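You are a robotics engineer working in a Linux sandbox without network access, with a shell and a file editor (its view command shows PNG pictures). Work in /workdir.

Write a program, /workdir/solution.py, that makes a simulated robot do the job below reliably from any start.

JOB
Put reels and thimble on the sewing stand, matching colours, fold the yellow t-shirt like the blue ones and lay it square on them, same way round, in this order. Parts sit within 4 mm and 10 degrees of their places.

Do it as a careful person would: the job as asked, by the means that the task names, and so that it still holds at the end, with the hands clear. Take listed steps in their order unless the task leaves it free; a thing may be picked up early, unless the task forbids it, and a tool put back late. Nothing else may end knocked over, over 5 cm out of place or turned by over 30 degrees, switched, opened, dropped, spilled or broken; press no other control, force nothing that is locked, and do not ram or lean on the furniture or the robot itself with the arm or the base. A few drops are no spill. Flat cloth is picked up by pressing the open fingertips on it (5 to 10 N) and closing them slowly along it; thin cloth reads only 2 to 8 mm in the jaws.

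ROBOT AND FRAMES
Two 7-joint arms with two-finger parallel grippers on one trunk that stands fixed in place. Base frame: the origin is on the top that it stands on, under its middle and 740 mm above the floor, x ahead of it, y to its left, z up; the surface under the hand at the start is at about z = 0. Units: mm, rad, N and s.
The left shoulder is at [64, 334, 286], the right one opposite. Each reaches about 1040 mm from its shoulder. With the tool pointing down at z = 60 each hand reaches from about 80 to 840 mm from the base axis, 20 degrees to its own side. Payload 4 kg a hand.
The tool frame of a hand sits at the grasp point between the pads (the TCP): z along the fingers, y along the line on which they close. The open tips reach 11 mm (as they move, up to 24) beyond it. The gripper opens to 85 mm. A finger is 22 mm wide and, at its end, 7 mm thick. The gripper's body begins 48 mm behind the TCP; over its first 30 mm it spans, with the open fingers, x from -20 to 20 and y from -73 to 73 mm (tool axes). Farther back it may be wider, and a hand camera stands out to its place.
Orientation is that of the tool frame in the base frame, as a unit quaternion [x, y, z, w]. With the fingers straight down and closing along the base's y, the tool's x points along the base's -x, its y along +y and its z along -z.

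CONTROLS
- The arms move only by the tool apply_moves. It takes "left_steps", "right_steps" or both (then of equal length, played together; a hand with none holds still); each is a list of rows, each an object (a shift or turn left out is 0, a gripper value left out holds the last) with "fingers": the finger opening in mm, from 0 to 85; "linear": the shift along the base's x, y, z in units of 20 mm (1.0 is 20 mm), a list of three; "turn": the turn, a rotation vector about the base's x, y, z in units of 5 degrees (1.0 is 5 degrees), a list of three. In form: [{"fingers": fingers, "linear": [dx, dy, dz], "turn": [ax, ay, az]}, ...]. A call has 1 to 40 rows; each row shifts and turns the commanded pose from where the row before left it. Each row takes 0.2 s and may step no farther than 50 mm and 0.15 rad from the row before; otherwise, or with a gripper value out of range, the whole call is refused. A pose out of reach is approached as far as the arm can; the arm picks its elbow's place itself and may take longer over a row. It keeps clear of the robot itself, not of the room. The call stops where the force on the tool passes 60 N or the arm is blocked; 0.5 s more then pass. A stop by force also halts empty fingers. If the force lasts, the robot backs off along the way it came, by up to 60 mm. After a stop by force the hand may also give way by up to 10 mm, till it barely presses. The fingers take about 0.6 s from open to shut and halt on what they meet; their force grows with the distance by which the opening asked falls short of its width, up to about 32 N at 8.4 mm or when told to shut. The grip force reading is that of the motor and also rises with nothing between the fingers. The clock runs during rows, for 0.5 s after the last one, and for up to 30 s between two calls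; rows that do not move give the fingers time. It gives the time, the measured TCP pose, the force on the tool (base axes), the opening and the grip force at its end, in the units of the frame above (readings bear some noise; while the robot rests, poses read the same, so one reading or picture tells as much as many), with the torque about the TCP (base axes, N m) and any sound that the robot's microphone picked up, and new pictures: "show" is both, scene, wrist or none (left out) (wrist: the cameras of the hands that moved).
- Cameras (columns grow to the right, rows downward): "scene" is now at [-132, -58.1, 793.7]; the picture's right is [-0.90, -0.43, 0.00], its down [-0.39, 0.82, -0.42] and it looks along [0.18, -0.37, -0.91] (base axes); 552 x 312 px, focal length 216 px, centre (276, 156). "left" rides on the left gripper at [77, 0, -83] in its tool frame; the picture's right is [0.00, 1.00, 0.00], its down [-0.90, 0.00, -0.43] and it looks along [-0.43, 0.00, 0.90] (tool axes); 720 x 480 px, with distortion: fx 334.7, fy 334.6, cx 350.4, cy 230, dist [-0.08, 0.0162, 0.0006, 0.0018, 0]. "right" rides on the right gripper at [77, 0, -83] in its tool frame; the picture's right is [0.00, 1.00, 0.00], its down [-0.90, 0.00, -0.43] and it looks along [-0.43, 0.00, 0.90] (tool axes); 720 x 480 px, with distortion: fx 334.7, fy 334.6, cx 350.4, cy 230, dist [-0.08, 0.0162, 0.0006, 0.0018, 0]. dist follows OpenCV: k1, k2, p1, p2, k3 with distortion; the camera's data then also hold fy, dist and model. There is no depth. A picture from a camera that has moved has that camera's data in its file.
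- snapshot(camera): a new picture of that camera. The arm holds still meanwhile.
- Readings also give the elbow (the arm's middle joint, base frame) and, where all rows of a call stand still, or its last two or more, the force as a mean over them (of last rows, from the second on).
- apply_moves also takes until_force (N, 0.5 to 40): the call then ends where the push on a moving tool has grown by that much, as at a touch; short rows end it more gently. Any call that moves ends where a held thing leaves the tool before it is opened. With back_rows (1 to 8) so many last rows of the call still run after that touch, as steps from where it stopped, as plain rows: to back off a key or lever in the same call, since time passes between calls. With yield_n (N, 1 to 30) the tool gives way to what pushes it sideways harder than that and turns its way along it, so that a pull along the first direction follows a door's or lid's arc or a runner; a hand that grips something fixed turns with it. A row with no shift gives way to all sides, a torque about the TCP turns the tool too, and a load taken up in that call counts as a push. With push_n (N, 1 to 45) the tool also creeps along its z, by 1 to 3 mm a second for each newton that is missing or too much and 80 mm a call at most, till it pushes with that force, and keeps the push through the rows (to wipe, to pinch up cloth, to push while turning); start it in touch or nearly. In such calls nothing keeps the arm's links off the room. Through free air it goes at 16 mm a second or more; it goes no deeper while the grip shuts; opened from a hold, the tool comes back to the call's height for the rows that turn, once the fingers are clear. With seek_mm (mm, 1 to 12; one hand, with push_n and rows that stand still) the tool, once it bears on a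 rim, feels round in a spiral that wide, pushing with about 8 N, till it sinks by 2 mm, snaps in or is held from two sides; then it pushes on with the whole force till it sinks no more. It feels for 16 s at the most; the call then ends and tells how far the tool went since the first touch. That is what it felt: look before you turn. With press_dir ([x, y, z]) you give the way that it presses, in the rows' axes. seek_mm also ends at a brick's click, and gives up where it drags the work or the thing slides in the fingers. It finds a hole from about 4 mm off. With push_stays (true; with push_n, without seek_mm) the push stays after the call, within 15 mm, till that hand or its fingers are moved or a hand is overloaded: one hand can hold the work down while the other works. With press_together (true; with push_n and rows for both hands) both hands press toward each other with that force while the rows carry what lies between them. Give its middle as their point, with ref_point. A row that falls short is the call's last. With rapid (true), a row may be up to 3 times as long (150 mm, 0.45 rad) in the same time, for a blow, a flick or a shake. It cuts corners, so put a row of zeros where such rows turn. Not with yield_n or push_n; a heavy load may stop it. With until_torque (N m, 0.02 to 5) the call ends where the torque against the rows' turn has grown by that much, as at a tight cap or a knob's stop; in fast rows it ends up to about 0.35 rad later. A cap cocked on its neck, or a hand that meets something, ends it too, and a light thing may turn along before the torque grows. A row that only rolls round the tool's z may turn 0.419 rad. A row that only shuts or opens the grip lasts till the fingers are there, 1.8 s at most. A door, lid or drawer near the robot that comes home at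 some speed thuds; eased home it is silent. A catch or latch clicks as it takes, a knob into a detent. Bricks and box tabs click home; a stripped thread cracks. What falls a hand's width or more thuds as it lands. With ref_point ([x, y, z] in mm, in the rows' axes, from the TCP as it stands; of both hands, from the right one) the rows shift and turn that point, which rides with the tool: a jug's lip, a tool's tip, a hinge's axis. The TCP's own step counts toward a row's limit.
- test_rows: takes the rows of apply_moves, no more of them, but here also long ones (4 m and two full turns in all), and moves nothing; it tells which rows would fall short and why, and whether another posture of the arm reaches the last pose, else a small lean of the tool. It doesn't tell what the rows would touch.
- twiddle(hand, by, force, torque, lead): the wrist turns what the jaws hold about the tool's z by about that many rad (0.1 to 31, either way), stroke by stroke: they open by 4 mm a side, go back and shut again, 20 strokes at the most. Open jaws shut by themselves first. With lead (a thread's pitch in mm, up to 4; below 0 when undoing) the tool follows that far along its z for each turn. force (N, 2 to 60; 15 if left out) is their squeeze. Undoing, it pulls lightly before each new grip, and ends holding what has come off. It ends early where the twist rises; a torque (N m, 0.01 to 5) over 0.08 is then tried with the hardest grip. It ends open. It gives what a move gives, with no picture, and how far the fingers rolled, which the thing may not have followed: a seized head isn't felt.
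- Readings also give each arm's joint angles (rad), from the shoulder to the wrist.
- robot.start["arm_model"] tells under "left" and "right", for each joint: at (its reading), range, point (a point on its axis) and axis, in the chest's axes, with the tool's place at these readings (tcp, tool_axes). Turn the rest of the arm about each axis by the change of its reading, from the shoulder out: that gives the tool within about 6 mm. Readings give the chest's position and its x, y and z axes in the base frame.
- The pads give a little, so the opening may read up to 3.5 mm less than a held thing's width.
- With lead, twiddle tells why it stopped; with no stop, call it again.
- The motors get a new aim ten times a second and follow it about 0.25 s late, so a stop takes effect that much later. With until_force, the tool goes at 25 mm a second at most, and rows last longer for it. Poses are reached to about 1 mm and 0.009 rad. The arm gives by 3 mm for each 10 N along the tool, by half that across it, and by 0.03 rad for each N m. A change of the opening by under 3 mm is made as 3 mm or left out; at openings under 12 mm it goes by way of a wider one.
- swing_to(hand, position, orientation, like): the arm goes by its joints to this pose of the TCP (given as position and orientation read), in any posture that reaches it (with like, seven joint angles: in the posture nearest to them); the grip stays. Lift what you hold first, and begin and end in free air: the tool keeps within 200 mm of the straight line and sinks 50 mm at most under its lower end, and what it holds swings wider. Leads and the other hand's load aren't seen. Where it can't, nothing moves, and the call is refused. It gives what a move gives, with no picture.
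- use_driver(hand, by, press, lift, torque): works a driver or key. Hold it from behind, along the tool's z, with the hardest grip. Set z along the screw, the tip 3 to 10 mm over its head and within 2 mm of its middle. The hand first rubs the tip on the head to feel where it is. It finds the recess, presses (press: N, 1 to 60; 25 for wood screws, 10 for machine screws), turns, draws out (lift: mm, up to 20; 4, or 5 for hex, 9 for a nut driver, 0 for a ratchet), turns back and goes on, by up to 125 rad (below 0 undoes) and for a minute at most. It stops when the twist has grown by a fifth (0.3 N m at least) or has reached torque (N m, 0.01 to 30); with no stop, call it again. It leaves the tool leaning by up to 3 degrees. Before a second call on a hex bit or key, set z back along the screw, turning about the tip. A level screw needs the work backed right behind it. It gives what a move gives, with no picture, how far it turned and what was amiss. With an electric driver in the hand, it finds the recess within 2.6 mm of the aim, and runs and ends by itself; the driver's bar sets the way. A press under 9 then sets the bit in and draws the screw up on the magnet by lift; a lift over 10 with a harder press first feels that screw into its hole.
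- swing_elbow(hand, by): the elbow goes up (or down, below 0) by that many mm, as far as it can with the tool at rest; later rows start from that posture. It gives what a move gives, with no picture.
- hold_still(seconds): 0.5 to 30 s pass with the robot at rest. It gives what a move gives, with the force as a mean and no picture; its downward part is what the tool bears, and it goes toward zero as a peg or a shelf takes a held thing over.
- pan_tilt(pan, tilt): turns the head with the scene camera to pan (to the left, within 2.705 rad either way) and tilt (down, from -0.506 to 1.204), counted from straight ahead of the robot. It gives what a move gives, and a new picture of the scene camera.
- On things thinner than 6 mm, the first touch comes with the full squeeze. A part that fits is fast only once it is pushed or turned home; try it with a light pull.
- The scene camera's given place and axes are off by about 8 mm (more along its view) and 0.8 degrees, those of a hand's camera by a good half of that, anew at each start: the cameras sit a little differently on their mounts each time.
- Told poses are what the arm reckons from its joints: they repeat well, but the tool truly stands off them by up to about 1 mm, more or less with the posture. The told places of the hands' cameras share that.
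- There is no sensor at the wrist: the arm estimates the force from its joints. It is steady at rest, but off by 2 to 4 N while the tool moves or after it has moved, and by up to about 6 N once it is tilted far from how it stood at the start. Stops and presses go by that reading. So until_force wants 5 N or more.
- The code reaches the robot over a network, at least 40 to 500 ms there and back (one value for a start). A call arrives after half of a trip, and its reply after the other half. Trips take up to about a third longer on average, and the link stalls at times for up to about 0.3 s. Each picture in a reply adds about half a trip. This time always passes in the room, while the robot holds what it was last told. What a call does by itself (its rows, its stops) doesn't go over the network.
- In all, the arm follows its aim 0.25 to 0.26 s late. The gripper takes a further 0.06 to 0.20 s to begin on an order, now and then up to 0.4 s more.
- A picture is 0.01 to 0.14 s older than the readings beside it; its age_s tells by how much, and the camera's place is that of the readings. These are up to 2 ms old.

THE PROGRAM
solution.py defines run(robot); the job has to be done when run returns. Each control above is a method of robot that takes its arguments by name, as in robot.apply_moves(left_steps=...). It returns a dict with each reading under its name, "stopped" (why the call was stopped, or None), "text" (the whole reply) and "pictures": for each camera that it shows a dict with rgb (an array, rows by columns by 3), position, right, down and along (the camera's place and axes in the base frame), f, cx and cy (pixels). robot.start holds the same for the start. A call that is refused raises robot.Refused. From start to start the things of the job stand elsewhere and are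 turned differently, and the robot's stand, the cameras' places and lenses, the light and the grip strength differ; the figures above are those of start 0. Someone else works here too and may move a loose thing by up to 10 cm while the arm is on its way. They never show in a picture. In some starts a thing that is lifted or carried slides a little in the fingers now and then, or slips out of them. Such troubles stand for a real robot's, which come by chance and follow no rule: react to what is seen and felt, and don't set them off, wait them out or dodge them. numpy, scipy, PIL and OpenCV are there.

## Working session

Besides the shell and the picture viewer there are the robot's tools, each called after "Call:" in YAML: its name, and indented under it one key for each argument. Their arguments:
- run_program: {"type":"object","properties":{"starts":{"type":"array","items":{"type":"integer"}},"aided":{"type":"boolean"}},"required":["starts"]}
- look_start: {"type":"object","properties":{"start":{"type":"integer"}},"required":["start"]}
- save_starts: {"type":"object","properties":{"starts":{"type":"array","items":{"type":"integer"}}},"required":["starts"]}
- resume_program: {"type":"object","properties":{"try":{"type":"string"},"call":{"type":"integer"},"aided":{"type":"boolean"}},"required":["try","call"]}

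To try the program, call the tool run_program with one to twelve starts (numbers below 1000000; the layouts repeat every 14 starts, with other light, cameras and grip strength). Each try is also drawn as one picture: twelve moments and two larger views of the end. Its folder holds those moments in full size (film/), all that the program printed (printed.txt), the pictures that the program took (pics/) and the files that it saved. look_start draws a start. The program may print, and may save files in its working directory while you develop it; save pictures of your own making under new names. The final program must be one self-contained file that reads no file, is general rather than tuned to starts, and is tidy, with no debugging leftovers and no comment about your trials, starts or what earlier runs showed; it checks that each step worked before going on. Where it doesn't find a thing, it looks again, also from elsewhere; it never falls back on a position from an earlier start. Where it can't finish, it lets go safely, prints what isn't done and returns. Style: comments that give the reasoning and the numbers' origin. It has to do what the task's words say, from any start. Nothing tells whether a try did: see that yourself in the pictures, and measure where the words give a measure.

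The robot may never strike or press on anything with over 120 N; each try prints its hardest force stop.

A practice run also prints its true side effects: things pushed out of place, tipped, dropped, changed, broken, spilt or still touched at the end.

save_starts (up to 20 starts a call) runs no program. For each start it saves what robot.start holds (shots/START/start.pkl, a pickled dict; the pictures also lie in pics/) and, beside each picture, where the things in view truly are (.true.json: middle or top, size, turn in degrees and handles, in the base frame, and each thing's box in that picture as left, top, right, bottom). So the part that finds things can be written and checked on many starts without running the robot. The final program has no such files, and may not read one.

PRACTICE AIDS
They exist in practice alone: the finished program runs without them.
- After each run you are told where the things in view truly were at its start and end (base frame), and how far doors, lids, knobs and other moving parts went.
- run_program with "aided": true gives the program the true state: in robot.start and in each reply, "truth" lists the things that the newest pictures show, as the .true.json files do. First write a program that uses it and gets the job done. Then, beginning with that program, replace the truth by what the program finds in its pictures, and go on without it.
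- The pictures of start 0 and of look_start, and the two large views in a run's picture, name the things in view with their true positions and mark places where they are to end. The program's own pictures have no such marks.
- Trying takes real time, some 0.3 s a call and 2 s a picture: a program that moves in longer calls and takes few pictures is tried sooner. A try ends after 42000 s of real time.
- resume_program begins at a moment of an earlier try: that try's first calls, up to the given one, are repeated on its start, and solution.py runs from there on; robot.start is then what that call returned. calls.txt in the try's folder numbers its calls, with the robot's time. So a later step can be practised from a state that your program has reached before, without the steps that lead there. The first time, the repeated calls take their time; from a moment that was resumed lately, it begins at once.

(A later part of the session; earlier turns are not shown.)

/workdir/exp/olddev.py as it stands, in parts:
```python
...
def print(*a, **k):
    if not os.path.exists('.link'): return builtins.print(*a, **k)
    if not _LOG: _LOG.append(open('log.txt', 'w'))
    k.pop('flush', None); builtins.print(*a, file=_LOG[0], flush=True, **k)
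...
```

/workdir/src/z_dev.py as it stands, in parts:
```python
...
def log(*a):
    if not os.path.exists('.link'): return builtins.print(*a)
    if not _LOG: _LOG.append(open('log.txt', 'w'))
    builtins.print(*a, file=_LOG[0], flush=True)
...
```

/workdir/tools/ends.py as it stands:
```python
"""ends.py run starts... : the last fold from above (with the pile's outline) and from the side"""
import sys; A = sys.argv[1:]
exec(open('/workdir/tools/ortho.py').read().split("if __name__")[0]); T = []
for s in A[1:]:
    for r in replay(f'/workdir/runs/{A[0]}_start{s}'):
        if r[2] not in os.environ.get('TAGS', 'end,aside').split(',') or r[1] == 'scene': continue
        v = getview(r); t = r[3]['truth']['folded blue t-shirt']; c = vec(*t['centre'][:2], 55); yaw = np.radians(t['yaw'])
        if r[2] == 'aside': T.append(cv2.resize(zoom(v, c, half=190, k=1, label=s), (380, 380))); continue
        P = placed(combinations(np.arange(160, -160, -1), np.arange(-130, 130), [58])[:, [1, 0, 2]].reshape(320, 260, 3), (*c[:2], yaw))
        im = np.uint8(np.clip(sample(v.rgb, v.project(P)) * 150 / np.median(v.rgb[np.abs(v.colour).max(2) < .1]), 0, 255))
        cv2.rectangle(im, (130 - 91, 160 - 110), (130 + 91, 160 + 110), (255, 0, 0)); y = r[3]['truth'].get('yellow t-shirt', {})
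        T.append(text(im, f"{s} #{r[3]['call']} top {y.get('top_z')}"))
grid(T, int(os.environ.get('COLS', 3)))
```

```bash
cd /workdir && for s in 47 78; do echo == $s; n=$(grep -n "STAGE spread" runs/026_start$s/log.txt | tail -1 | cut -d: -f1); sed -n "$((n-6)),$((n+22))p" runs/026_start$s/log.txt | grep -v " pic " | sed 's/F\[[^]]*\]//g' | cut -c1-300; done
```

```text
== 47
   COLLAR [ 186.6 -234.6  202.5] 0.65 -0.013; [358.2 -72.  241.9] 0.64 -0.000; [ 265.  -188.1  220.2] 0.60 -0.008; [ 175.7 -235.7  197.8] 0.58 -0.006; [ 118.  -115.4   96.7] 0.56 -0.012;
   HEM [249.6  36.8 148.7] 0.21 66732.0
#236 make_way 5 t656 +4.1 r3 r:[491,-197,380] w85.3  q[0.6,0.3,0.4,1.2,-0.1,1.6,0.1]  
#237 approach 8 t659 +3.1 r2 l:[307,-142,178] w30.4  q[1.0,0.6,-0.1,1.4,0.1,1.1,-1.2]  
#238 pinch 4 t660 +1.4 r1 l:[307,-143,56] w30.4  q[1.0,0.8,-0.1,1.5,0.1,0.8,-1.2]  
#239 pinch 12 t669 +8.7 r93 l:[307,-144,34] w2.3  q[1.0,0.8,-0.1,1.5,0.1,0.8,-1.2]  
   STAGE spread 4190 
#240 trail 9 t672 +2.7 r23 l:[233,41,347] w2.1  q[0.9,0.2,-0.2,1.5,0.0,1.6,-1.1] r:[260,-193,256] w85.3  q[0.9,0.2,0.4,1.9,-0.1,1.5,-0.5]  
#241 trail 13 t674 +2.4 r22 l:[231,-169,529] w2.1  q[0.9,0.2,-0.2,1.0,-0.2,1.4,-1.1] r:[287,-424,338] w85.3  q[0.7,0.2,0.6,1.9,0.5,1.7,-0.3]  ['left hand out of reach, approached as far as the arm can: row 8 (row 8: the arm would meet the other arm; short by 9.0 mm and 0.087 rad)']
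#242 raise_elbow:swing_elbow 0 t675 +1.0 r7 r:[287,-424,338] w85.3  q[0.7,0.2,0.6,1.9,0.5,1.7,-0.3]  ['right hand out of reach, approached as far as the arm can: row 1']
#243 trail 19 t676 +1.2 r12 l:[232,-176,534] w2.1  q[0.8,0.2,-0.2,1.1,-0.3,1.3,-1.0] r:[287,-436,341] w85.3  q[0.7,0.2,0.6,1.9,0.5,1.7,-0.2]  ['left hand out of reach, approached as far as the arm can: row 2 (row 2: the arm would meet the other arm; short by 11.0 mm and 0.105 rad)']
   TROUBLE the right hand did not get where it should
#244 put_down 1 t678 +1.4 r11 r:[287,-436,341] w29.6  q[0.7,0.2,0.6,1.9,0.5,1.7,-0.2]  
#245 unjam 2 t679 +1.1 r8 r:[331,-492,393] w29.6  q[0.6,0.3,0.6,1.7,0.6,1.7,0.0]  
#246 unjam:swing_to 0 t682 +2.7 r20 r:[508,-374,380] w29.6  q[-0.1,0.3,0.0,1.2,0.0,1.6,0.0]  
#247 unjam 2 t683 +1.0 r8 l:[213,-190,586] w2.1  q[0.9,0.3,-0.2,0.9,-0.3,1.5,-1.1]  
#248 unjam:swing_to 0 t687 +4.1 r33 l:[507,376,380] w2.1  q[-0.1,0.3,0.0,1.2,-0.0,1.6,0.0]  
#249 persist 15 t691 +4.3 r41 l:[230,123,70] w2.1  q[0.8,0.4,-0.1,2.4,0.2,0.4,-1.1] r:[230,-117,300] w29.6  q[0.6,0.2,-0.3,1.7,0.0,1.6,-1.0]  
#250 let_go 1 t692 +1.3 r14 l:[230,123,70] w30.0  q[0.8,0.4,-0.1,2.4,0.2,0.4,-1.1] r:[230,-117,300] w29.6  q[0.6,0.2,-0.3,1.7,0.0,1.6,-1.0]  
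#251 let_go 3 t694 +1.2 r11 l:[230,123,151] w30.0  q[0.7,0.2,-0.2,2.3,0.1,0.7,-1.0] r:[243,-103,377] w29.6  q[0.6,0.2,-0.3,1.4,0.0,1.8,-1.0]  
#252 overlook 7 t696 +2.1 r3 l:[313,144,380] w85.3  q[0.5,0.2,-0.2,1.4,0.0,1.8,-0.7] r:[312,-137,380] w84.8  q[0.5,0.2,-0.2,1.4,0.0,1.8,-0.7]  
   SHIRT [[505, 160, -704], [451, 117, -717], [293, 83, -734], [457, 285, -737]] [370, 204, -739] 0.26 -663.0
   TROUBLE a shirt is not to be seen
#253 put_down 1 t697 +1.8 r1 l:[312,144,380] w30.9  q[0.5,0.2,-0.2,1.4,0.0,1.8,-0.7] r:[312,-137,380] w30.4  q[0.5,0.2,-0.2,1.4,0.0,1.8,-0.7]  
#254 let_go 1 t698 +0.8 r1 l:[312,144,380] w30.9  q[0.5,0.2,-0.2,1.4,0.0,1.8,-0.7] r:[312,-137,380] w30.4  q[0.5,0.2,-0.2,1.4,0.0,1.8,-0.7]  
== 78
#229 trail 11 t648 +3.8 r42 l:[298,-130,257] w85.1  q[1.2,0.5,0.2,1.3,-0.1,1.3,-1.0] r:[281,-366,255] w2.5  q[0.4,0.2,0.4,1.9,0.1,1.5,-0.1]  
#230 trail 19 t653 +4.8 r48 l:[323,-212,237] w85.1  q[1.2,0.8,0.2,0.9,-0.1,1.4,-1.0] r:[272,-602,186] w2.0  q[-0.4,0.3,0.6,2.0,-0.2,0.9,1.1]  
#231 pinch 6 t656 +3.2 r31 l:[229,-290,56] w30.0  q[1.4,1.0,0.2,1.0,-0.2,1.1,-1.3]  
#232 pinch 12 t660 +3.7 r40 l:[230,-289,34] w2.0  q[1.4,1.1,0.2,1.0,-0.2,1.1,-1.3]  
   STAGE spread 4575 
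#233 trail 8 t663 +3.2 r30 l:[272,-290,347] w2.0  q[1.3,0.9,0.2,0.4,-0.2,1.8,-1.2] r:[301,-535,256] w2.0  q[-0.2,0.2,0.6,1.8,-0.1,1.3,0.9]  
#234 trail 13 t667 +4.1 r36 l:[273,-478,507] w2.0  q[1.2,0.8,0.1,0.4,-0.4,1.1,-1.1] r:[320,-750,336] w85.1  q[-0.8,0.5,0.4,1.2,-0.2,1.6,1.2]  ['left hand out of reach, approached as far as the arm can: row 8 (row 8: the arm would meet the other arm; short by 12.0 mm and 0.052 rad)']
#235 raise_elbow:swing_elbow 0 t668 +1.1 r7 r:[320,-750,336] w85.1  q[-0.8,0.5,0.4,1.2,-0.2,1.6,1.2]  ['right hand out of reach, approached as far as the arm can: row 1']
#236 trail 21 t670 +2.3 r20 l:[274,-512,535] w2.0  q[1.2,0.8,-0.0,0.4,-0.5,0.9,-1.1] r:[323,-782,346] w85.1  q[-0.9,0.5,0.4,1.0,-0.3,1.6,1.2]  ['left hand out of reach, approached as far as the arm can: row 6 (row 6: the arm would meet the other arm; short by 5.0 mm and 0.07 rad)']
   TROUBLE the right hand did not get where it should
#237 put_down 1 t672 +1.9 r14 r:[323,-782,346] w29.7  q[-0.9,0.5,0.4,1.0,-0.3,1.6,1.2]  
#238 unjam 2 t674 +1.1 r8 l:[274,-512,534] w2.0  q[1.2,0.8,-0.0,0.4,-0.5,0.9,-1.1]  ['left hand out of reach, approached as far as the arm can: row 1 (row 1: the arm would meet the other arm; short by 26.0 mm and 0.0 rad)']
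#239 unjam:swing_to 0 t679 +5.3 r44 l:[507,375,381] w2.0  q[-0.1,0.3,0.0,1.2,-0.0,1.6,0.0]  
#240 unjam 2 t682 +3.1 r20 r:[335,-855,398] w29.7  q[-1.1,0.9,-0.1,0.2,0.0,2.1,1.1]  
#241 unjam:swing_to 0 t687 +4.8 r29 r:[507,-376,380] w29.7  q[-0.1,0.3,-0.0,1.2,0.0,1.6,0.0]  
#242 persist 21 t692 +5.2 r45 l:[274,-212,69] w2.0  q[1.1,0.9,-0.2,1.3,0.2,1.0,-1.4] r:[273,-452,300] w29.7  q[-0.5,0.2,0.1,1.7,-0.0,1.7,0.6]  
#243 let_go 1 t693 +1.4 r15 l:[274,-212,69] w30.0  q[1.1,0.9,-0.2,1.3,0.2,1.0,-1.4] r:[273,-452,300] w29.7  q[-0.5,0.2,0.1,1.7,-0.0,1.7,0.6]  
#244 let_go 3 t695 +1.6 r15 l:[274,-212,150] w30.0  q[1.1,0.8,-0.3,1.2,0.2,1.2,-1.3] r:[293,-464,375] w29.7  q[-0.4,0.2,0.1,1.5,-0.0,1.9,0.6]  
#245 overlook 6 t697 +2.1 r3 l:[355,-191,380] w85.1  q[1.0,0.8,-0.2,0.4,0.2,1.9,-1.1] r:[355,-472,380] w84.8  q[-0.4,0.2,0.1,1.4,-0.0,1.8,0.5]  
   SHIRT [[514, -87, -703], [526, -76, -738], [482, -231, -708], [321, -146, -739]] [411, -163, -735] 0.24 -634.0
   TROUBLE a shirt is not to be seen
#246 put_down 1 t699 +2.1 r1 l:[355,-191,379] w30.0  q[1.0,0.8,-0.2,0.4,0.2,1.9,-1.1] r:[355,-472,380] w29.7  q[-0.4,0.2,0.1,1.4,-0.0,1.8,0.5]  
#247 let_go 1 t700 +1.0 r1 l:[355,-191,379] w30.0  q[1.0,0.8,-0.2,0.4,0.2,1.9,-1.1] r:[355,-472,380] w29.7  q[-0.4,0.2,0.1,1.4,-0.0,1.8,0.5]  
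```

```bash
cd /workdir && cat > tools/troubles.py <<'E'
import sys,glob,re
for run in sys.argv[1:]:
    for d in sorted(glob.glob(f'runs/{run}_start*'), key=lambda d:int(d.split('start')[1])%14):
        n=int(d.split('start')[1]); L=open(d+'/log.txt').read().split('\n'); stage=''; last=''; cnt=0
        for l in L:
            if 'STAGE' in l: stage=l.split()[1]
            if l.startswith('#') and ' pic ' not in l and 'raise_elbow' not in l: last=l
            if 'SHIRT' in l and '-7' in l.split(']]')[0][-6:]: break
            if 'TROUBLE' in l:
                why=re.findall(r'row \d+: ([^;)]*)',last)
                pos=re.findall(r'[lr]:\[[^\]]*\]',last)
                print(run,n%14,n,stage,last.split()[0],last.split()[1],*pos,'|',l[11:60],'|',why[:1])
E
python3 tools/troubles.py 023 024 025 026 | cut -c1-220
```

```text
023 1 1  #139 run l:[170,-7,203] r:[237,-59,200] | the right elbow went up on the far side of its sh | []
023 6 6  #99 run r:[378,-208,291] | the right elbow went up on the far side of its sh | []
024 4 4  #16 let_go r:[417,-446,140] | stopped in row 3 (right hand): the held thing lef | []
024 4 4 finish #130 look_from r:[218,14,368] | the pile's outline is not clear | []
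024 4 4 finish #147 look_from r:[216,13,368] | the pile's outline is not clear | []
024 4 4 finish #165 look_from r:[219,13,367] | the pile's outline is not clear | []
024 4 4 finish #183 look_from r:[217,15,368] | the pile's outline is not clear | []
024 4 4 finish #202 look_from r:[219,13,368] | the pile's outline is not clear | []
024 5 19  #73 let_go l:[294,-304,140] | the left hand did not get where it should | []
024 5 19  #73 let_go l:[294,-304,140] | there is no free way for the right hand | []
024 5 19  #73 let_go l:[294,-304,140] | there is no free way for the right hand | []
024 5 19  #73 let_go l:[294,-304,140] | there is no free way for the right hand | []
024 5 19  #73 let_go l:[294,-304,140] | there is no free way for the right hand | []
024 5 19  #73 let_go l:[294,-304,140] | there is no free way for the right hand | []
024 5 19  #73 let_go l:[294,-304,140] | there is no free way for the right hand | []
024 5 19  #73 let_go l:[294,-304,140] | there is no free way for the right hand | []
024 5 19  #73 let_go l:[294,-304,140] | there is no free way for the right hand | []
024 5 19  #73 let_go l:[294,-304,140] | there is no free way for the right hand | []
024 5 19  #73 let_go l:[294,-304,140] | there is no free way for the right hand | []
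024 5 19  #73 let_go l:[294,-304,140] | there is no free way for the right hand | []
024 5 19  #73 let_go l:[294,-304,140] | there is no free way for the right hand | []
024 5 19  #73 let_go l:[294,-304,140] | there is no free way for the right hand | []
024 5 19  #73 let_go l:[294,-304,140] | there is no free way for the right hand | []
024 5 19  #73 let_go l:[294,-304,140] | there is no free way for the right hand | []
024 5 19  #73 let_go l:[294,-304,140] | there is no free way for the right hand | []
024 5 19  #73 let_go l:[294,-304,140] | there is no free way for the right hand | []
024 5 19  #73 let_go l:[294,-304,140] | there is no free way for the right hand | []
024 5 19  #73 let_go l:[294,-304,140] | there is no free way for the right hand | []
024 5 19  #73 let_go l:[294,-304,140] | there is no free way for the right hand | []
024 7 21  #15 let_go l:[152,580,140] | the red part is not where it was | []
024 10 38  #52 let_go l:[202,-220,140] | the white part is not where it was | []
024 10 38  #61 look_from r:[98,-89,164] | the right hand did not get where it should | ["the arm would meet the robot's body"]
024 10 38  #77 let_go l:[279,-191,140] | stopped in row 3 (left hand): the held thing left | []
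024 10 38  #88 look_from r:[122,-93,249] | the right hand did not get where it should | ['the arm would meet the other arm']
024 10 38 finish #207 lay l:[143,409,415] r:[297,341,415] | the left elbow went up on the far side of its sho | []
025 0 28  #56 let_go r:[402,-434,141] | the white part is not where it was | []
025 3 31  #25 let_go r:[413,-551,139] | the green part is not where it was | []
025 5 33 push #91 look_from l:[256,604,365] | stopped in row 16 (left hand): the arm was blocke | []
025 5 33 spread #110 trail l:[238,-160,517] r:[290,-414,331] | the right hand did not get where it should | ['the arm would meet the other arm']
025 5 33 flatten #162 lay l:[138,476,65] r:[138,-35,57] | stopped in row 20 (left hand): the force on the t | []
025 7 35  #66 let_go l:[-32,481,141] | the thimble part is not where it was | []
025 8 64 spread #86 trail l:[278,-126,258] r:[263,-366,344] | the right elbow went up on the far side of its sh | []
026 0 42 spread #177 trail l:[302,-290,355] r:[331,-533,260] | stopped in row 1 (left hand): the held thing left | []
026 0 42 grab #195 let_go l:[276,-473,90] | the fingers shut on nothing | []
026 1 57 flatten #253 flatten l:[369,-145,303] r:[116,-383,270] | the right hand did not get where it should | ["the arm would meet the robot's body"]
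026 2 58  #60 let_go r:[312,-604,141] | the thimble part is not where it was | []
026 3 45 grab #283 grab r:[102,-26,24] | the fingers shut on nothing | []
026 5 47  #58 let_go l:[268,-249,140] | stopped in row 4 (left hand): the held thing left | []
026 5 47  #58 let_go l:[268,-249,140] | there is no free way for the right hand | []
026 5 47 spread #243 trail l:[232,-176,534] r:[287,-436,341] | the right hand did not get where it should | ['the arm would meet the other arm']
026 6 188  #36 let_go r:[408,-801,141] | the blue part is not where it was | []
026 7 49  #10 survey l:[401,632,421] r:[400,54,420] | the stand is not to be seen | []
026 7 49  #13 look_from l:[205,710,172] | there is no free way for the left hand | []
026 7 49 grab #212 grab l:[82,-76,26] | the fingers shut on nothing | []
026 7 49 grab #317 let_go r:[377,215,112] | the fingers shut on nothing | []
026 8 78  #13 let_go r:[346,-604,140] | the red part is not where it was | []
026 8 78 spread #236 trail l:[274,-512,535] r:[323,-782,346] | the right hand did not get where it should | ['the arm would meet the other arm']
026 10 66  #84 look_from r:[8,-128,206] | the right hand did not get where it should | ["the arm would meet the robot's body"]
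026 10 66 push #102 push r:[187,314,142] | the right hand did not get where it should | ["the arm would meet the robot's body"]
026 10 66 grab #286 trail l:[231,272,186] r:[277,-115,236] | a shirt is not to be seen | []
026 11 67 flatten #154 pinch l:[123,-81,35] r:[360,-355,34] | stopped in row 12 (right hand): the held thing le | []
026 11 67 flatten #321 flatten l:[344,-155,147] r:[124,-382,137] | the right hand did not get where it should | ["the arm would meet the robot's body"]
026 11 67 flatten #334 look_from r:[551,-112,133] | neither sleeve lies free | []
```

```bash
cd /workdir && cat tools/pairs.py && python3 tools/pairs.py 026 flatten bad | cut -c1-200
```

```text
"""pairs.py run stage ok|bad|all [starts]: looks before and after each such stage"""
import sys; B = sys.argv[1:]
exec(open('/workdir/tools/before.py').read().split("if __name__ ==")[0])
T = []; cell = float(os.environ.get('CELL', 2.6))
for d in dirs(B[0], B[3:]):
    G = groups(d, LOOKS + ('unflip',)); S = stages(d)
    for (name, n), (nxt, m) in zip(S, S[1:]):
        if name == B[1] and (B[2] == 'all' or (nxt == {'halve': 'finish', 'flatten': 'halve'}.get(name)) == (B[2] == 'ok')):
            for k in (n, m):
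                g = [g for g in G if g[0][3]['call'] <= k][-1]; T.append(tile(g, f"{d.split('start')[1]} {g[0][2]} #{g[0][3]['call']}", (250, 280), cell))
grid(T, int(os.environ.get('COLS', 8)))
```

View /workdir/pics/m.png

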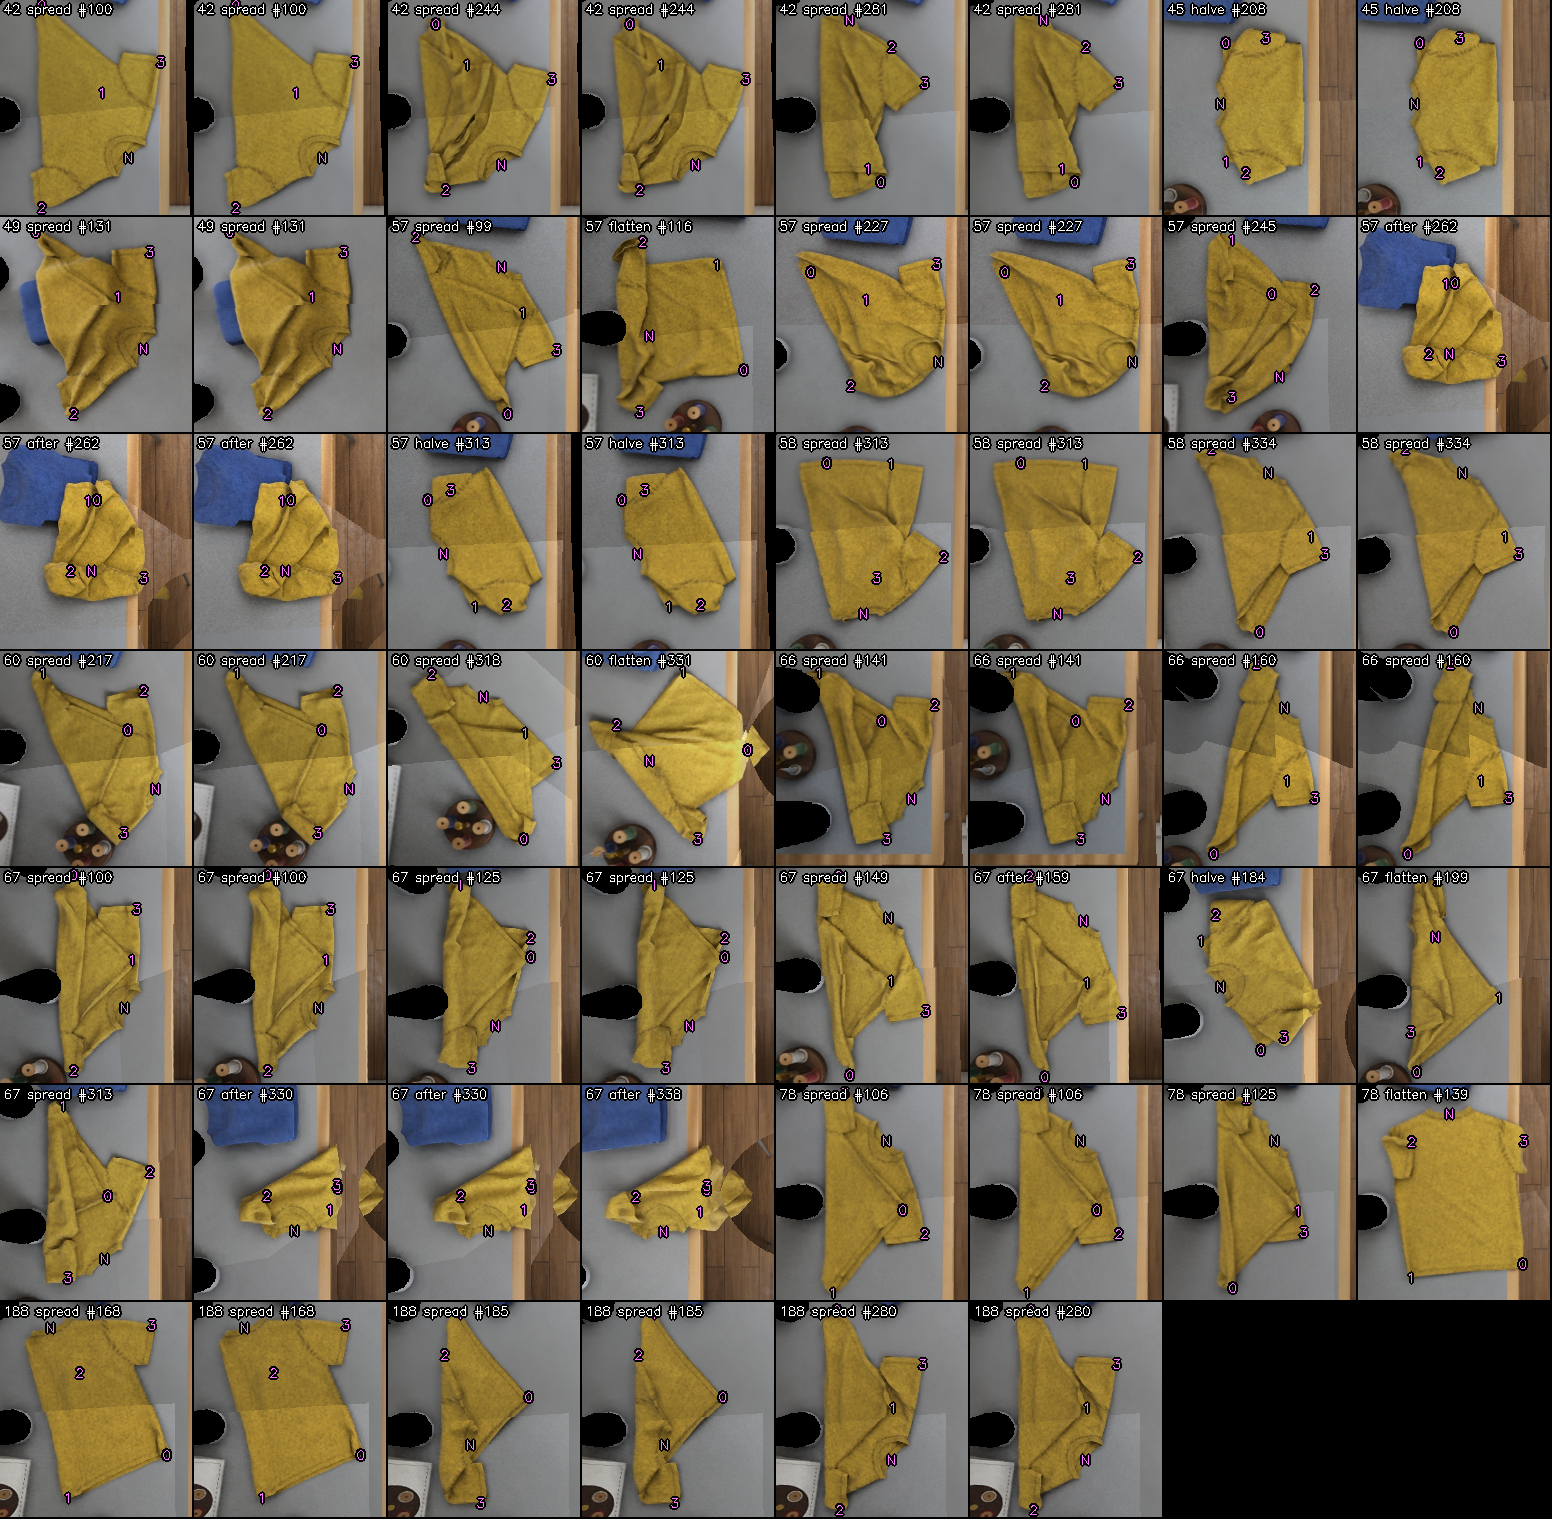

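```bash
cd /workdir && python3 /tmp/hm.py 026 | cut -c1-250; for s in 47 66 49 60 78 45 57 65 58 42; do echo == $s; grep -E "STAGE (finish|pat)|EDGES|NEAT" runs/026_start$s/log.txt | sed "s/'half.*'aim'/aim/" | cut -c1-170; done; TAGS=end COLS=8 python3 tools/ends.py 026 47 66 49 60 78 45 57 65 58 42 | cut -c1-100 | tail -3
```

```text
026_start42 327 caught ['7.3', '5.1'] [32 31] hem at 18 [[18, 69, 2], [18, -251, 2]] neck [ 36 -88   5] ['[-0.6,0.5,-0.3]', '[-0.1,0.3,1.6]']
026_start45 140 caught ['6.4', '4.1'] [32 31] hem at 28 [[28, 25, 4], [20, -262, 2]] neck [ 37 -88   5] ['[1.7,-0.9,-0.8]', '[-1.3,1.3,-0.3]']
026_start45 256 caught ['3.2', '3.2'] [32 32] hem at 20 [[19, 29, 5], [18, -282, 2]] neck [ 40 -91   2] ['[0.2,-2.1,0.7]', '[-1.7,0.9,-2.2]']
026_start45 359 caught ['5.2', '6.7'] [32 32] hem at 27 [[24, 76, 6], [33, -237, 2]] neck [ 29 -93   8] ['[1.0,-0.6,-0.3]', '[0.3,1.4,-1.9]']
026_start47 161 caught ['3.6', '4.8'] [32 32] hem at 20 [[16, 101, 2], [27, -209, 3]] neck [ 47 -84   2] ['[1.0,0.2,0.8]', '[-0.5,0.4,0.6]']
026_start49 179 caught ['6.8', '6.4'] [32 32] hem at 35 [[36, 37, 8], [22, -268, 11]] neck [ 35 -87   6] ['[-1.3,0.8,0.2]', '[1.3,0.0,0.4]']
026_start49 271 caught ['4.8', '2.4'] [34 32] hem at 29 [[32, 41, 2], [6, -251, 12]] neck [ 23 -82   6] ['[-2.8,1.6,1.8]', '[1.6,-1.6,-0.2]']
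026_start57 161 caught ['7.2', '4.9'] [33 31] hem at 24 [[27, 101, 9], [15, -193, 2]] neck [ 52 -86  10] ['[1.5,0.5,0.0]', '[-1.7,1.5,1.7]']
026_start58 116 caught ['3.2', '3.5'] [32 32] hem at 17 [[17, 93, 2], [14, -207, 2]] neck [ 39 -78   7] ['[1.8,-1.1,-0.6]', '[-0.3,0.0,-0.8]']
026_start58 211 caught ['6.4', '4.3'] [32 31] hem at 27 [[26, 84, 2], [29, -220, 2]] neck [ 38 -81   5] ['[1.0,-0.9,-1.0]', '[-0.8,0.0,-0.9]']
026_start60 151 MISSED ['4.0', '3.2'] [32 32] hem at 11 [[15, 58, 8], [-12, -260, 2]] neck [ 43 -89   2] ['[1.2,-0.2,1.0]', '[0.6,-0.5,0.0]']
026_start60 252 caught ['4.4', '6.0'] [31 33] hem at 32 [[32, 43, 2], [28, -259, 2]] neck [ 43 -93   9] ['[0.1,0.1,-0.8]', '[1.9,0.9,1.1]']
026_start65 145 caught ['4.8', '3.5'] [31 32] hem at 19 [[27, 77, 12], [-6, -222, 2]] neck [ 36 -82   6] ['[-1.8,-1.1,1.7]', '[-0.2,0.6,0.2]']
026_start65 249 caught ['6.8', '6.8'] [32 30] hem at 29 [[31, 66, 2], [21, -215, 2]] neck [ 33 -88   8] ['[-2.2,-1.2,2.0]', '[2.5,1.0,0.1]']
026_start65 335 caught ['4.0', '3.5'] [32 31] hem at 22 [[22, 87, 12], [19, -223, 9]] neck [ 29 -90   6] ['[-1.4,0.1,3.0]', '[0.5,0.8,-0.3]']
026_start66 247 caught ['3.5', '3.5'] [33 33] hem at 22 [[27, 70, 2], [4, -215, 2]] neck [ 45 -82   5] ['[2.3,0.1,1.6]', '[-0.5,0.4,-0.9]']
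026_start66 345 caught ['4.7', '6.2'] [33 33] hem at -14 [[-21, 46, 2], [27, -245, 2]] neck [ 51 -87   2] ['[1.3,-1.4,1.5]', '[-1.2,0.7,-0.8]']
026_start78 173 caught ['3.6', '4.5'] [33 34] hem at 18 [[24, 56, 13], [-5, -183, 2]] neck [ 49 -90   2] ['[0.8,1.8,-2.1]', '[0.5,0.9,1.7]']
== 47
   STAGE finish 2069 {'open': 36, aim: (215, -30)}
   EDGES [-20.5   1.8   3.6   9.2] [ 3.6  5.5  3.8 13.1] [ 0.5 33.3 35. ]
   NEAT {'edges': 1.03, 'size': 1.19, 'sticking out': 0.46, 'corners': 0.27, 'collar': 0.51, 'pile moved': 0.06}
   STAGE pat 2774 
   EDGES [-20.8   2.1   5.9   8.7] [ 2.8  4.2  2.3 13.6] [-2.6 35.1 35.9]
   NEAT {'edges': 1.04, 'size': 1.36, 'sticking out': 0.35, 'corners': 0.34, 'collar': 0.5, 'pile moved': 0.09}
== 66
   STAGE finish 4439 {'open': 36, aim: (200, -20)}
   EDGES [-7.6 -8.2  6.4  6.6] [ 3.7  3.6  3.  10.4] [10.3 10.2  6.5]
   NEAT {'edges': 0.41, 'size': 0.61, 'sticking out': 0.31, 'corners': 0.15, 'collar': 1.74, 'pile moved': 0.0}
   STAGE finish 6870 {'open': 46, aim: (215, -30)}
   EDGES [-8.9 -2.9 21.4 14.9] [ 6.8 10.4  8.7 11.1] [47.3 46.5 43.7]
   NEAT {'edges': 1.07, 'size': 1.59, 'sticking out': 0.87, 'corners': -0.04, 'collar': 0.38, 'pile moved': 0.0}
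== 49
   STAGE finish 3520 {'open': 46, aim: (215, -30)}
   EDGES [ 5.6 -8.7 12.7  4.2] [ 2.2 14.4  6.2 13.7] [48.4 38.7 30.5]
   NEAT {'edges': 0.63, 'size': 0.49, 'sticking out': 1.2, 'corners': -0.25, 'collar': 0.37, 'pile moved': 0.0}
   STAGE finish 5919 {'open': 36, aim: (200, -20)}
   EDGES [14.1  4.3 -0.3 16.5] [ 5.5 11.3  1.9  8. ] [35.  43.9 47.8]
   NEAT {'edges': 0.82, 'size': 1.21, 'sticking out': 0.94, 'corners': -0.28, 'collar': 0.38, 'pile moved': 0.06}
== 60
   STAGE finish 2507 {'open': 36, aim: (215, -30)}
   EDGES [ 27.3 -23.7   5.3  -1.8] [ 3.4 14.6 11.5 13.1] [11.7 38.2 40.4]
   NEAT {'edges': 1.36, 'size': 1.69, 'sticking out': 1.22, 'corners': -0.62, 'collar': 0.45, 'pile moved': 0.35}
   STAGE finish 5263 {'open': 46, aim: (200, -20)}
   EDGES [17.1 -8.2  8.1  2.4] [ 2.3  3.   3.7 21.3] [37.6 37.4 32.3]
   NEAT {'edges': 0.86, 'size': 0.88, 'sticking out': 0.94, 'corners': -0.18, 'collar': 0.48, 'pile moved': 0.0}
   STAGE pat 5686 
   EDGES [14.4 -7.2  9.7  1.8] [ 3.5  3.4  2.6 15.6] [40.4 35.3 31.2]
   NEAT {'edges': 0.72, 'size': 0.61, 'sticking out': 0.47, 'corners': -0.08, 'collar': 0.45, 'pile moved': 0.0}
== 78
   STAGE finish 3175 {'open': 36, aim: (200, -20)}
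   EDGES [-3.2 -2.3 12.8  3.8] [ 4.7  6.2  3.5 18.8] [14.6 39.3 38.1]
   NEAT {'edges': 0.64, 'size': 0.68, 'sticking out': 0.73, 'corners': -0.08, 'collar': 0.46, 'pile moved': 0.0}
   STAGE pat 3948 
   EDGES [-4.6 -1.8 15.2  5.2] [ 5.3  6.2  4.4 18.4] [23.3 45.2 43.9]
   NEAT {'edges': 0.76, 'size': 0.93, 'sticking out': 0.7, 'corners': -0.01, 'collar': 0.4, 'pile moved': 0.0}
== 45
   STAGE finish 1871 {'open': 46, aim: (215, -30)}
   EDGES [18.6  1.3 10.3  0.3] [ 2.2  4.6  3.4 15.4] [46.7 45.  43.3]
   NEAT {'edges': 0.93, 'size': 0.83, 'sticking out': 0.45, 'corners': -0.44, 'collar': 0.39, 'pile moved': 0.04}
   STAGE pat 2311 
   EDGES [16.1 -0.1 13.3 -1.4] [ 2.7  3.   2.2 14.8] [45.7 43.8 44.6]
   NEAT {'edges': 0.81, 'size': 0.49, 'sticking out': 0.4, 'corners': -0.27, 'collar': 0.39, 'pile moved': 0.02}
   STAGE finish 4904 {'open': 36, aim: (200, -20)}
   EDGES [18.6  1.  16.   6.8] [ 2.1  7.9  3.  31.7] [14.9 42.8 40.9]
   NEAT {'edges': 0.93, 'size': 0.48, 'sticking out': 1.81, 'corners': -0.46, 'collar': 0.42, 'pile moved': 0.07}
   STAGE finish 7407 {'open': 46, aim: (215, -30)}
   EDGES [ 5.6  3.8 14.7  7.8] [2.7 8.5 4.1 7.2] [48.7 48.6 34.2]
   NEAT {'edges': 0.73, 'size': 0.25, 'sticking out': 0.7, 'corners': -0.08, 'collar': 0.37, 'pile moved': 0.0}
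   STAGE pat 7961 
   EDGES [ 5.3  4.3 16.   7.2] [4.1 7.3 3.7 7.6] [47.4 47.  35.2]
   NEAT {'edges': 0.8, 'size': 0.35, 'sticking out': 0.61, 'corners': -0.14, 'collar': 0.38, 'pile moved': 0.0}
== 57
   STAGE finish 2995 {'open': 46, aim: (200, -20)}
   EDGES [-10.4   8.9  -2.2  15. ] [ 3.7  7.9 18.7 11.6] [35.3 39.8 43.3]
   NEAT {'edges': 0.75, 'size': 0.2, 'sticking out': 1.55, 'corners': -0.03, 'collar': 0.42, 'pile moved': 0.57}
== 65
   STAGE finish 2279 {'open': 36, aim: (215, -30)}
   EDGES [15.2 -2.  11.1 10.3] [1.8 2.4 3.4 7.7] [47.4 44.5 25.2]
   NEAT {'edges': 0.76, 'size': 0.56, 'sticking out': 0.29, 'corners': 0.01, 'collar': 0.38, 'pile moved': 0.0}
   STAGE pat 2654 
   EDGES [12.1 -2.2 13.8  7.9] [ 2.4  2.9  3.  11.4] [52.6 51.  37.1]
   NEAT {'edges': 0.69, 'size': 0.32, 'sticking out': 0.25, 'corners': -0.01, 'collar': 0.34, 'pile moved': 0.0}
   STAGE finish 4807 {'open': 46, aim: (200, -20)}
   EDGES [ 5.8  0.4  9.7 10.6] [1.8 4.5 3.  7. ] [47.4 46.4 27.3]
   NEAT {'edges': 0.53, 'size': 0.33, 'sticking out': 0.38, 'corners': -0.01, 'collar': 0.38, 'pile moved': 0.0}
   STAGE pat 5232 
   EDGES [ 2.7 -0.6 10.5  9. ] [2.4 4.4 3.2 5.9] [40.8 41.8 26.5]
   NEAT {'edges': 0.53, 'size': 0.29, 'sticking out': 0.36, 'corners': 0.03, 'collar': 0.43, 'pile moved': 0.0}
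   STAGE finish 6651 {'open': 36, aim: (215, -30)}
   EDGES [ -1.6 -10.6   4.8  -1. ] [3.7 7.6 2.8 6.8] [44.1 39.9 39. ]
   NEAT {'edges': 0.53, 'size': 0.29, 'sticking out': 0.64, 'corners': -0.04, 'collar': 0.41, 'pile moved': 0.0}
   STAGE pat 7040 
   EDGES [ -3.5 -10.3   5.2  -2.1] [5.  6.9 2.4 7.2] [43.1 45.7 44.5]
   NEAT {'edges': 0.51, 'size': 0.23, 'sticking out': 0.57, 'corners': -0.0, 'collar': 0.39, 'pile moved': 0.0}
== 58
   STAGE finish 1578 {'open': 36, aim: (200, -20)}
   EDGES [-6.2 -3.9  3.3 -0.4] [ 2.8 10.1 19.1 11.6] [-2.9 -3.3  6. ]
   NEAT {'edges': 0.31, 'size': 0.28, 'sticking out': 1.6, 'corners': -0.59, 'collar': 3.01, 'pile moved': 0.0}
   STAGE finish 3964 {'open': 46, aim: (215, -30)}
   EDGES [-7.6 -0.2  0.1  4.2] [ 2.9  7.6  2.9 11.1] [29.2 43.4 43.8]
   NEAT {'edges': 0.38, 'size': 0.17, 'sticking out': 0.64, 'corners': 0.03, 'collar': 0.41, 'pile moved': 0.06}
   STAGE pat 4439 
   STAGE pat 4503 
   EDGES [-17.7   4.8  -4.9  10.3] [ 3.5  4.8  3.3 10.6] [43.  46.1 46.9]
   NEAT {'edges': 0.89, 'size': 0.49, 'sticking out': 0.4, 'corners': 0.12, 'collar': 0.38, 'pile moved': 0.01}
== 42
   STAGE finish 7233 {'open': 46, aim: (200, -20)}
   EDGES [1.6 4.5 4.5 7. ] [ 2.6  5.2  2.  11. ] [-1.8 36.1 36.3]
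   NEAT {'edges': 0.35, 'size': 0.16, 'sticking out': 0.43, 'corners': -0.15, 'collar': 0.5, 'pile moved': 0.09}
   STAGE pat 7806 
   EDGES [0.3 2.5 6.7 4.6] [ 2.4  3.9  1.2 12.7] [-1.5 34.8 33.2]
   NEAT {'edges': 0.34, 'size': 0.18, 'sticking out': 0.33, 'corners': -0.21, 'collar': 0.52, 'pile moved': 0.02}
```

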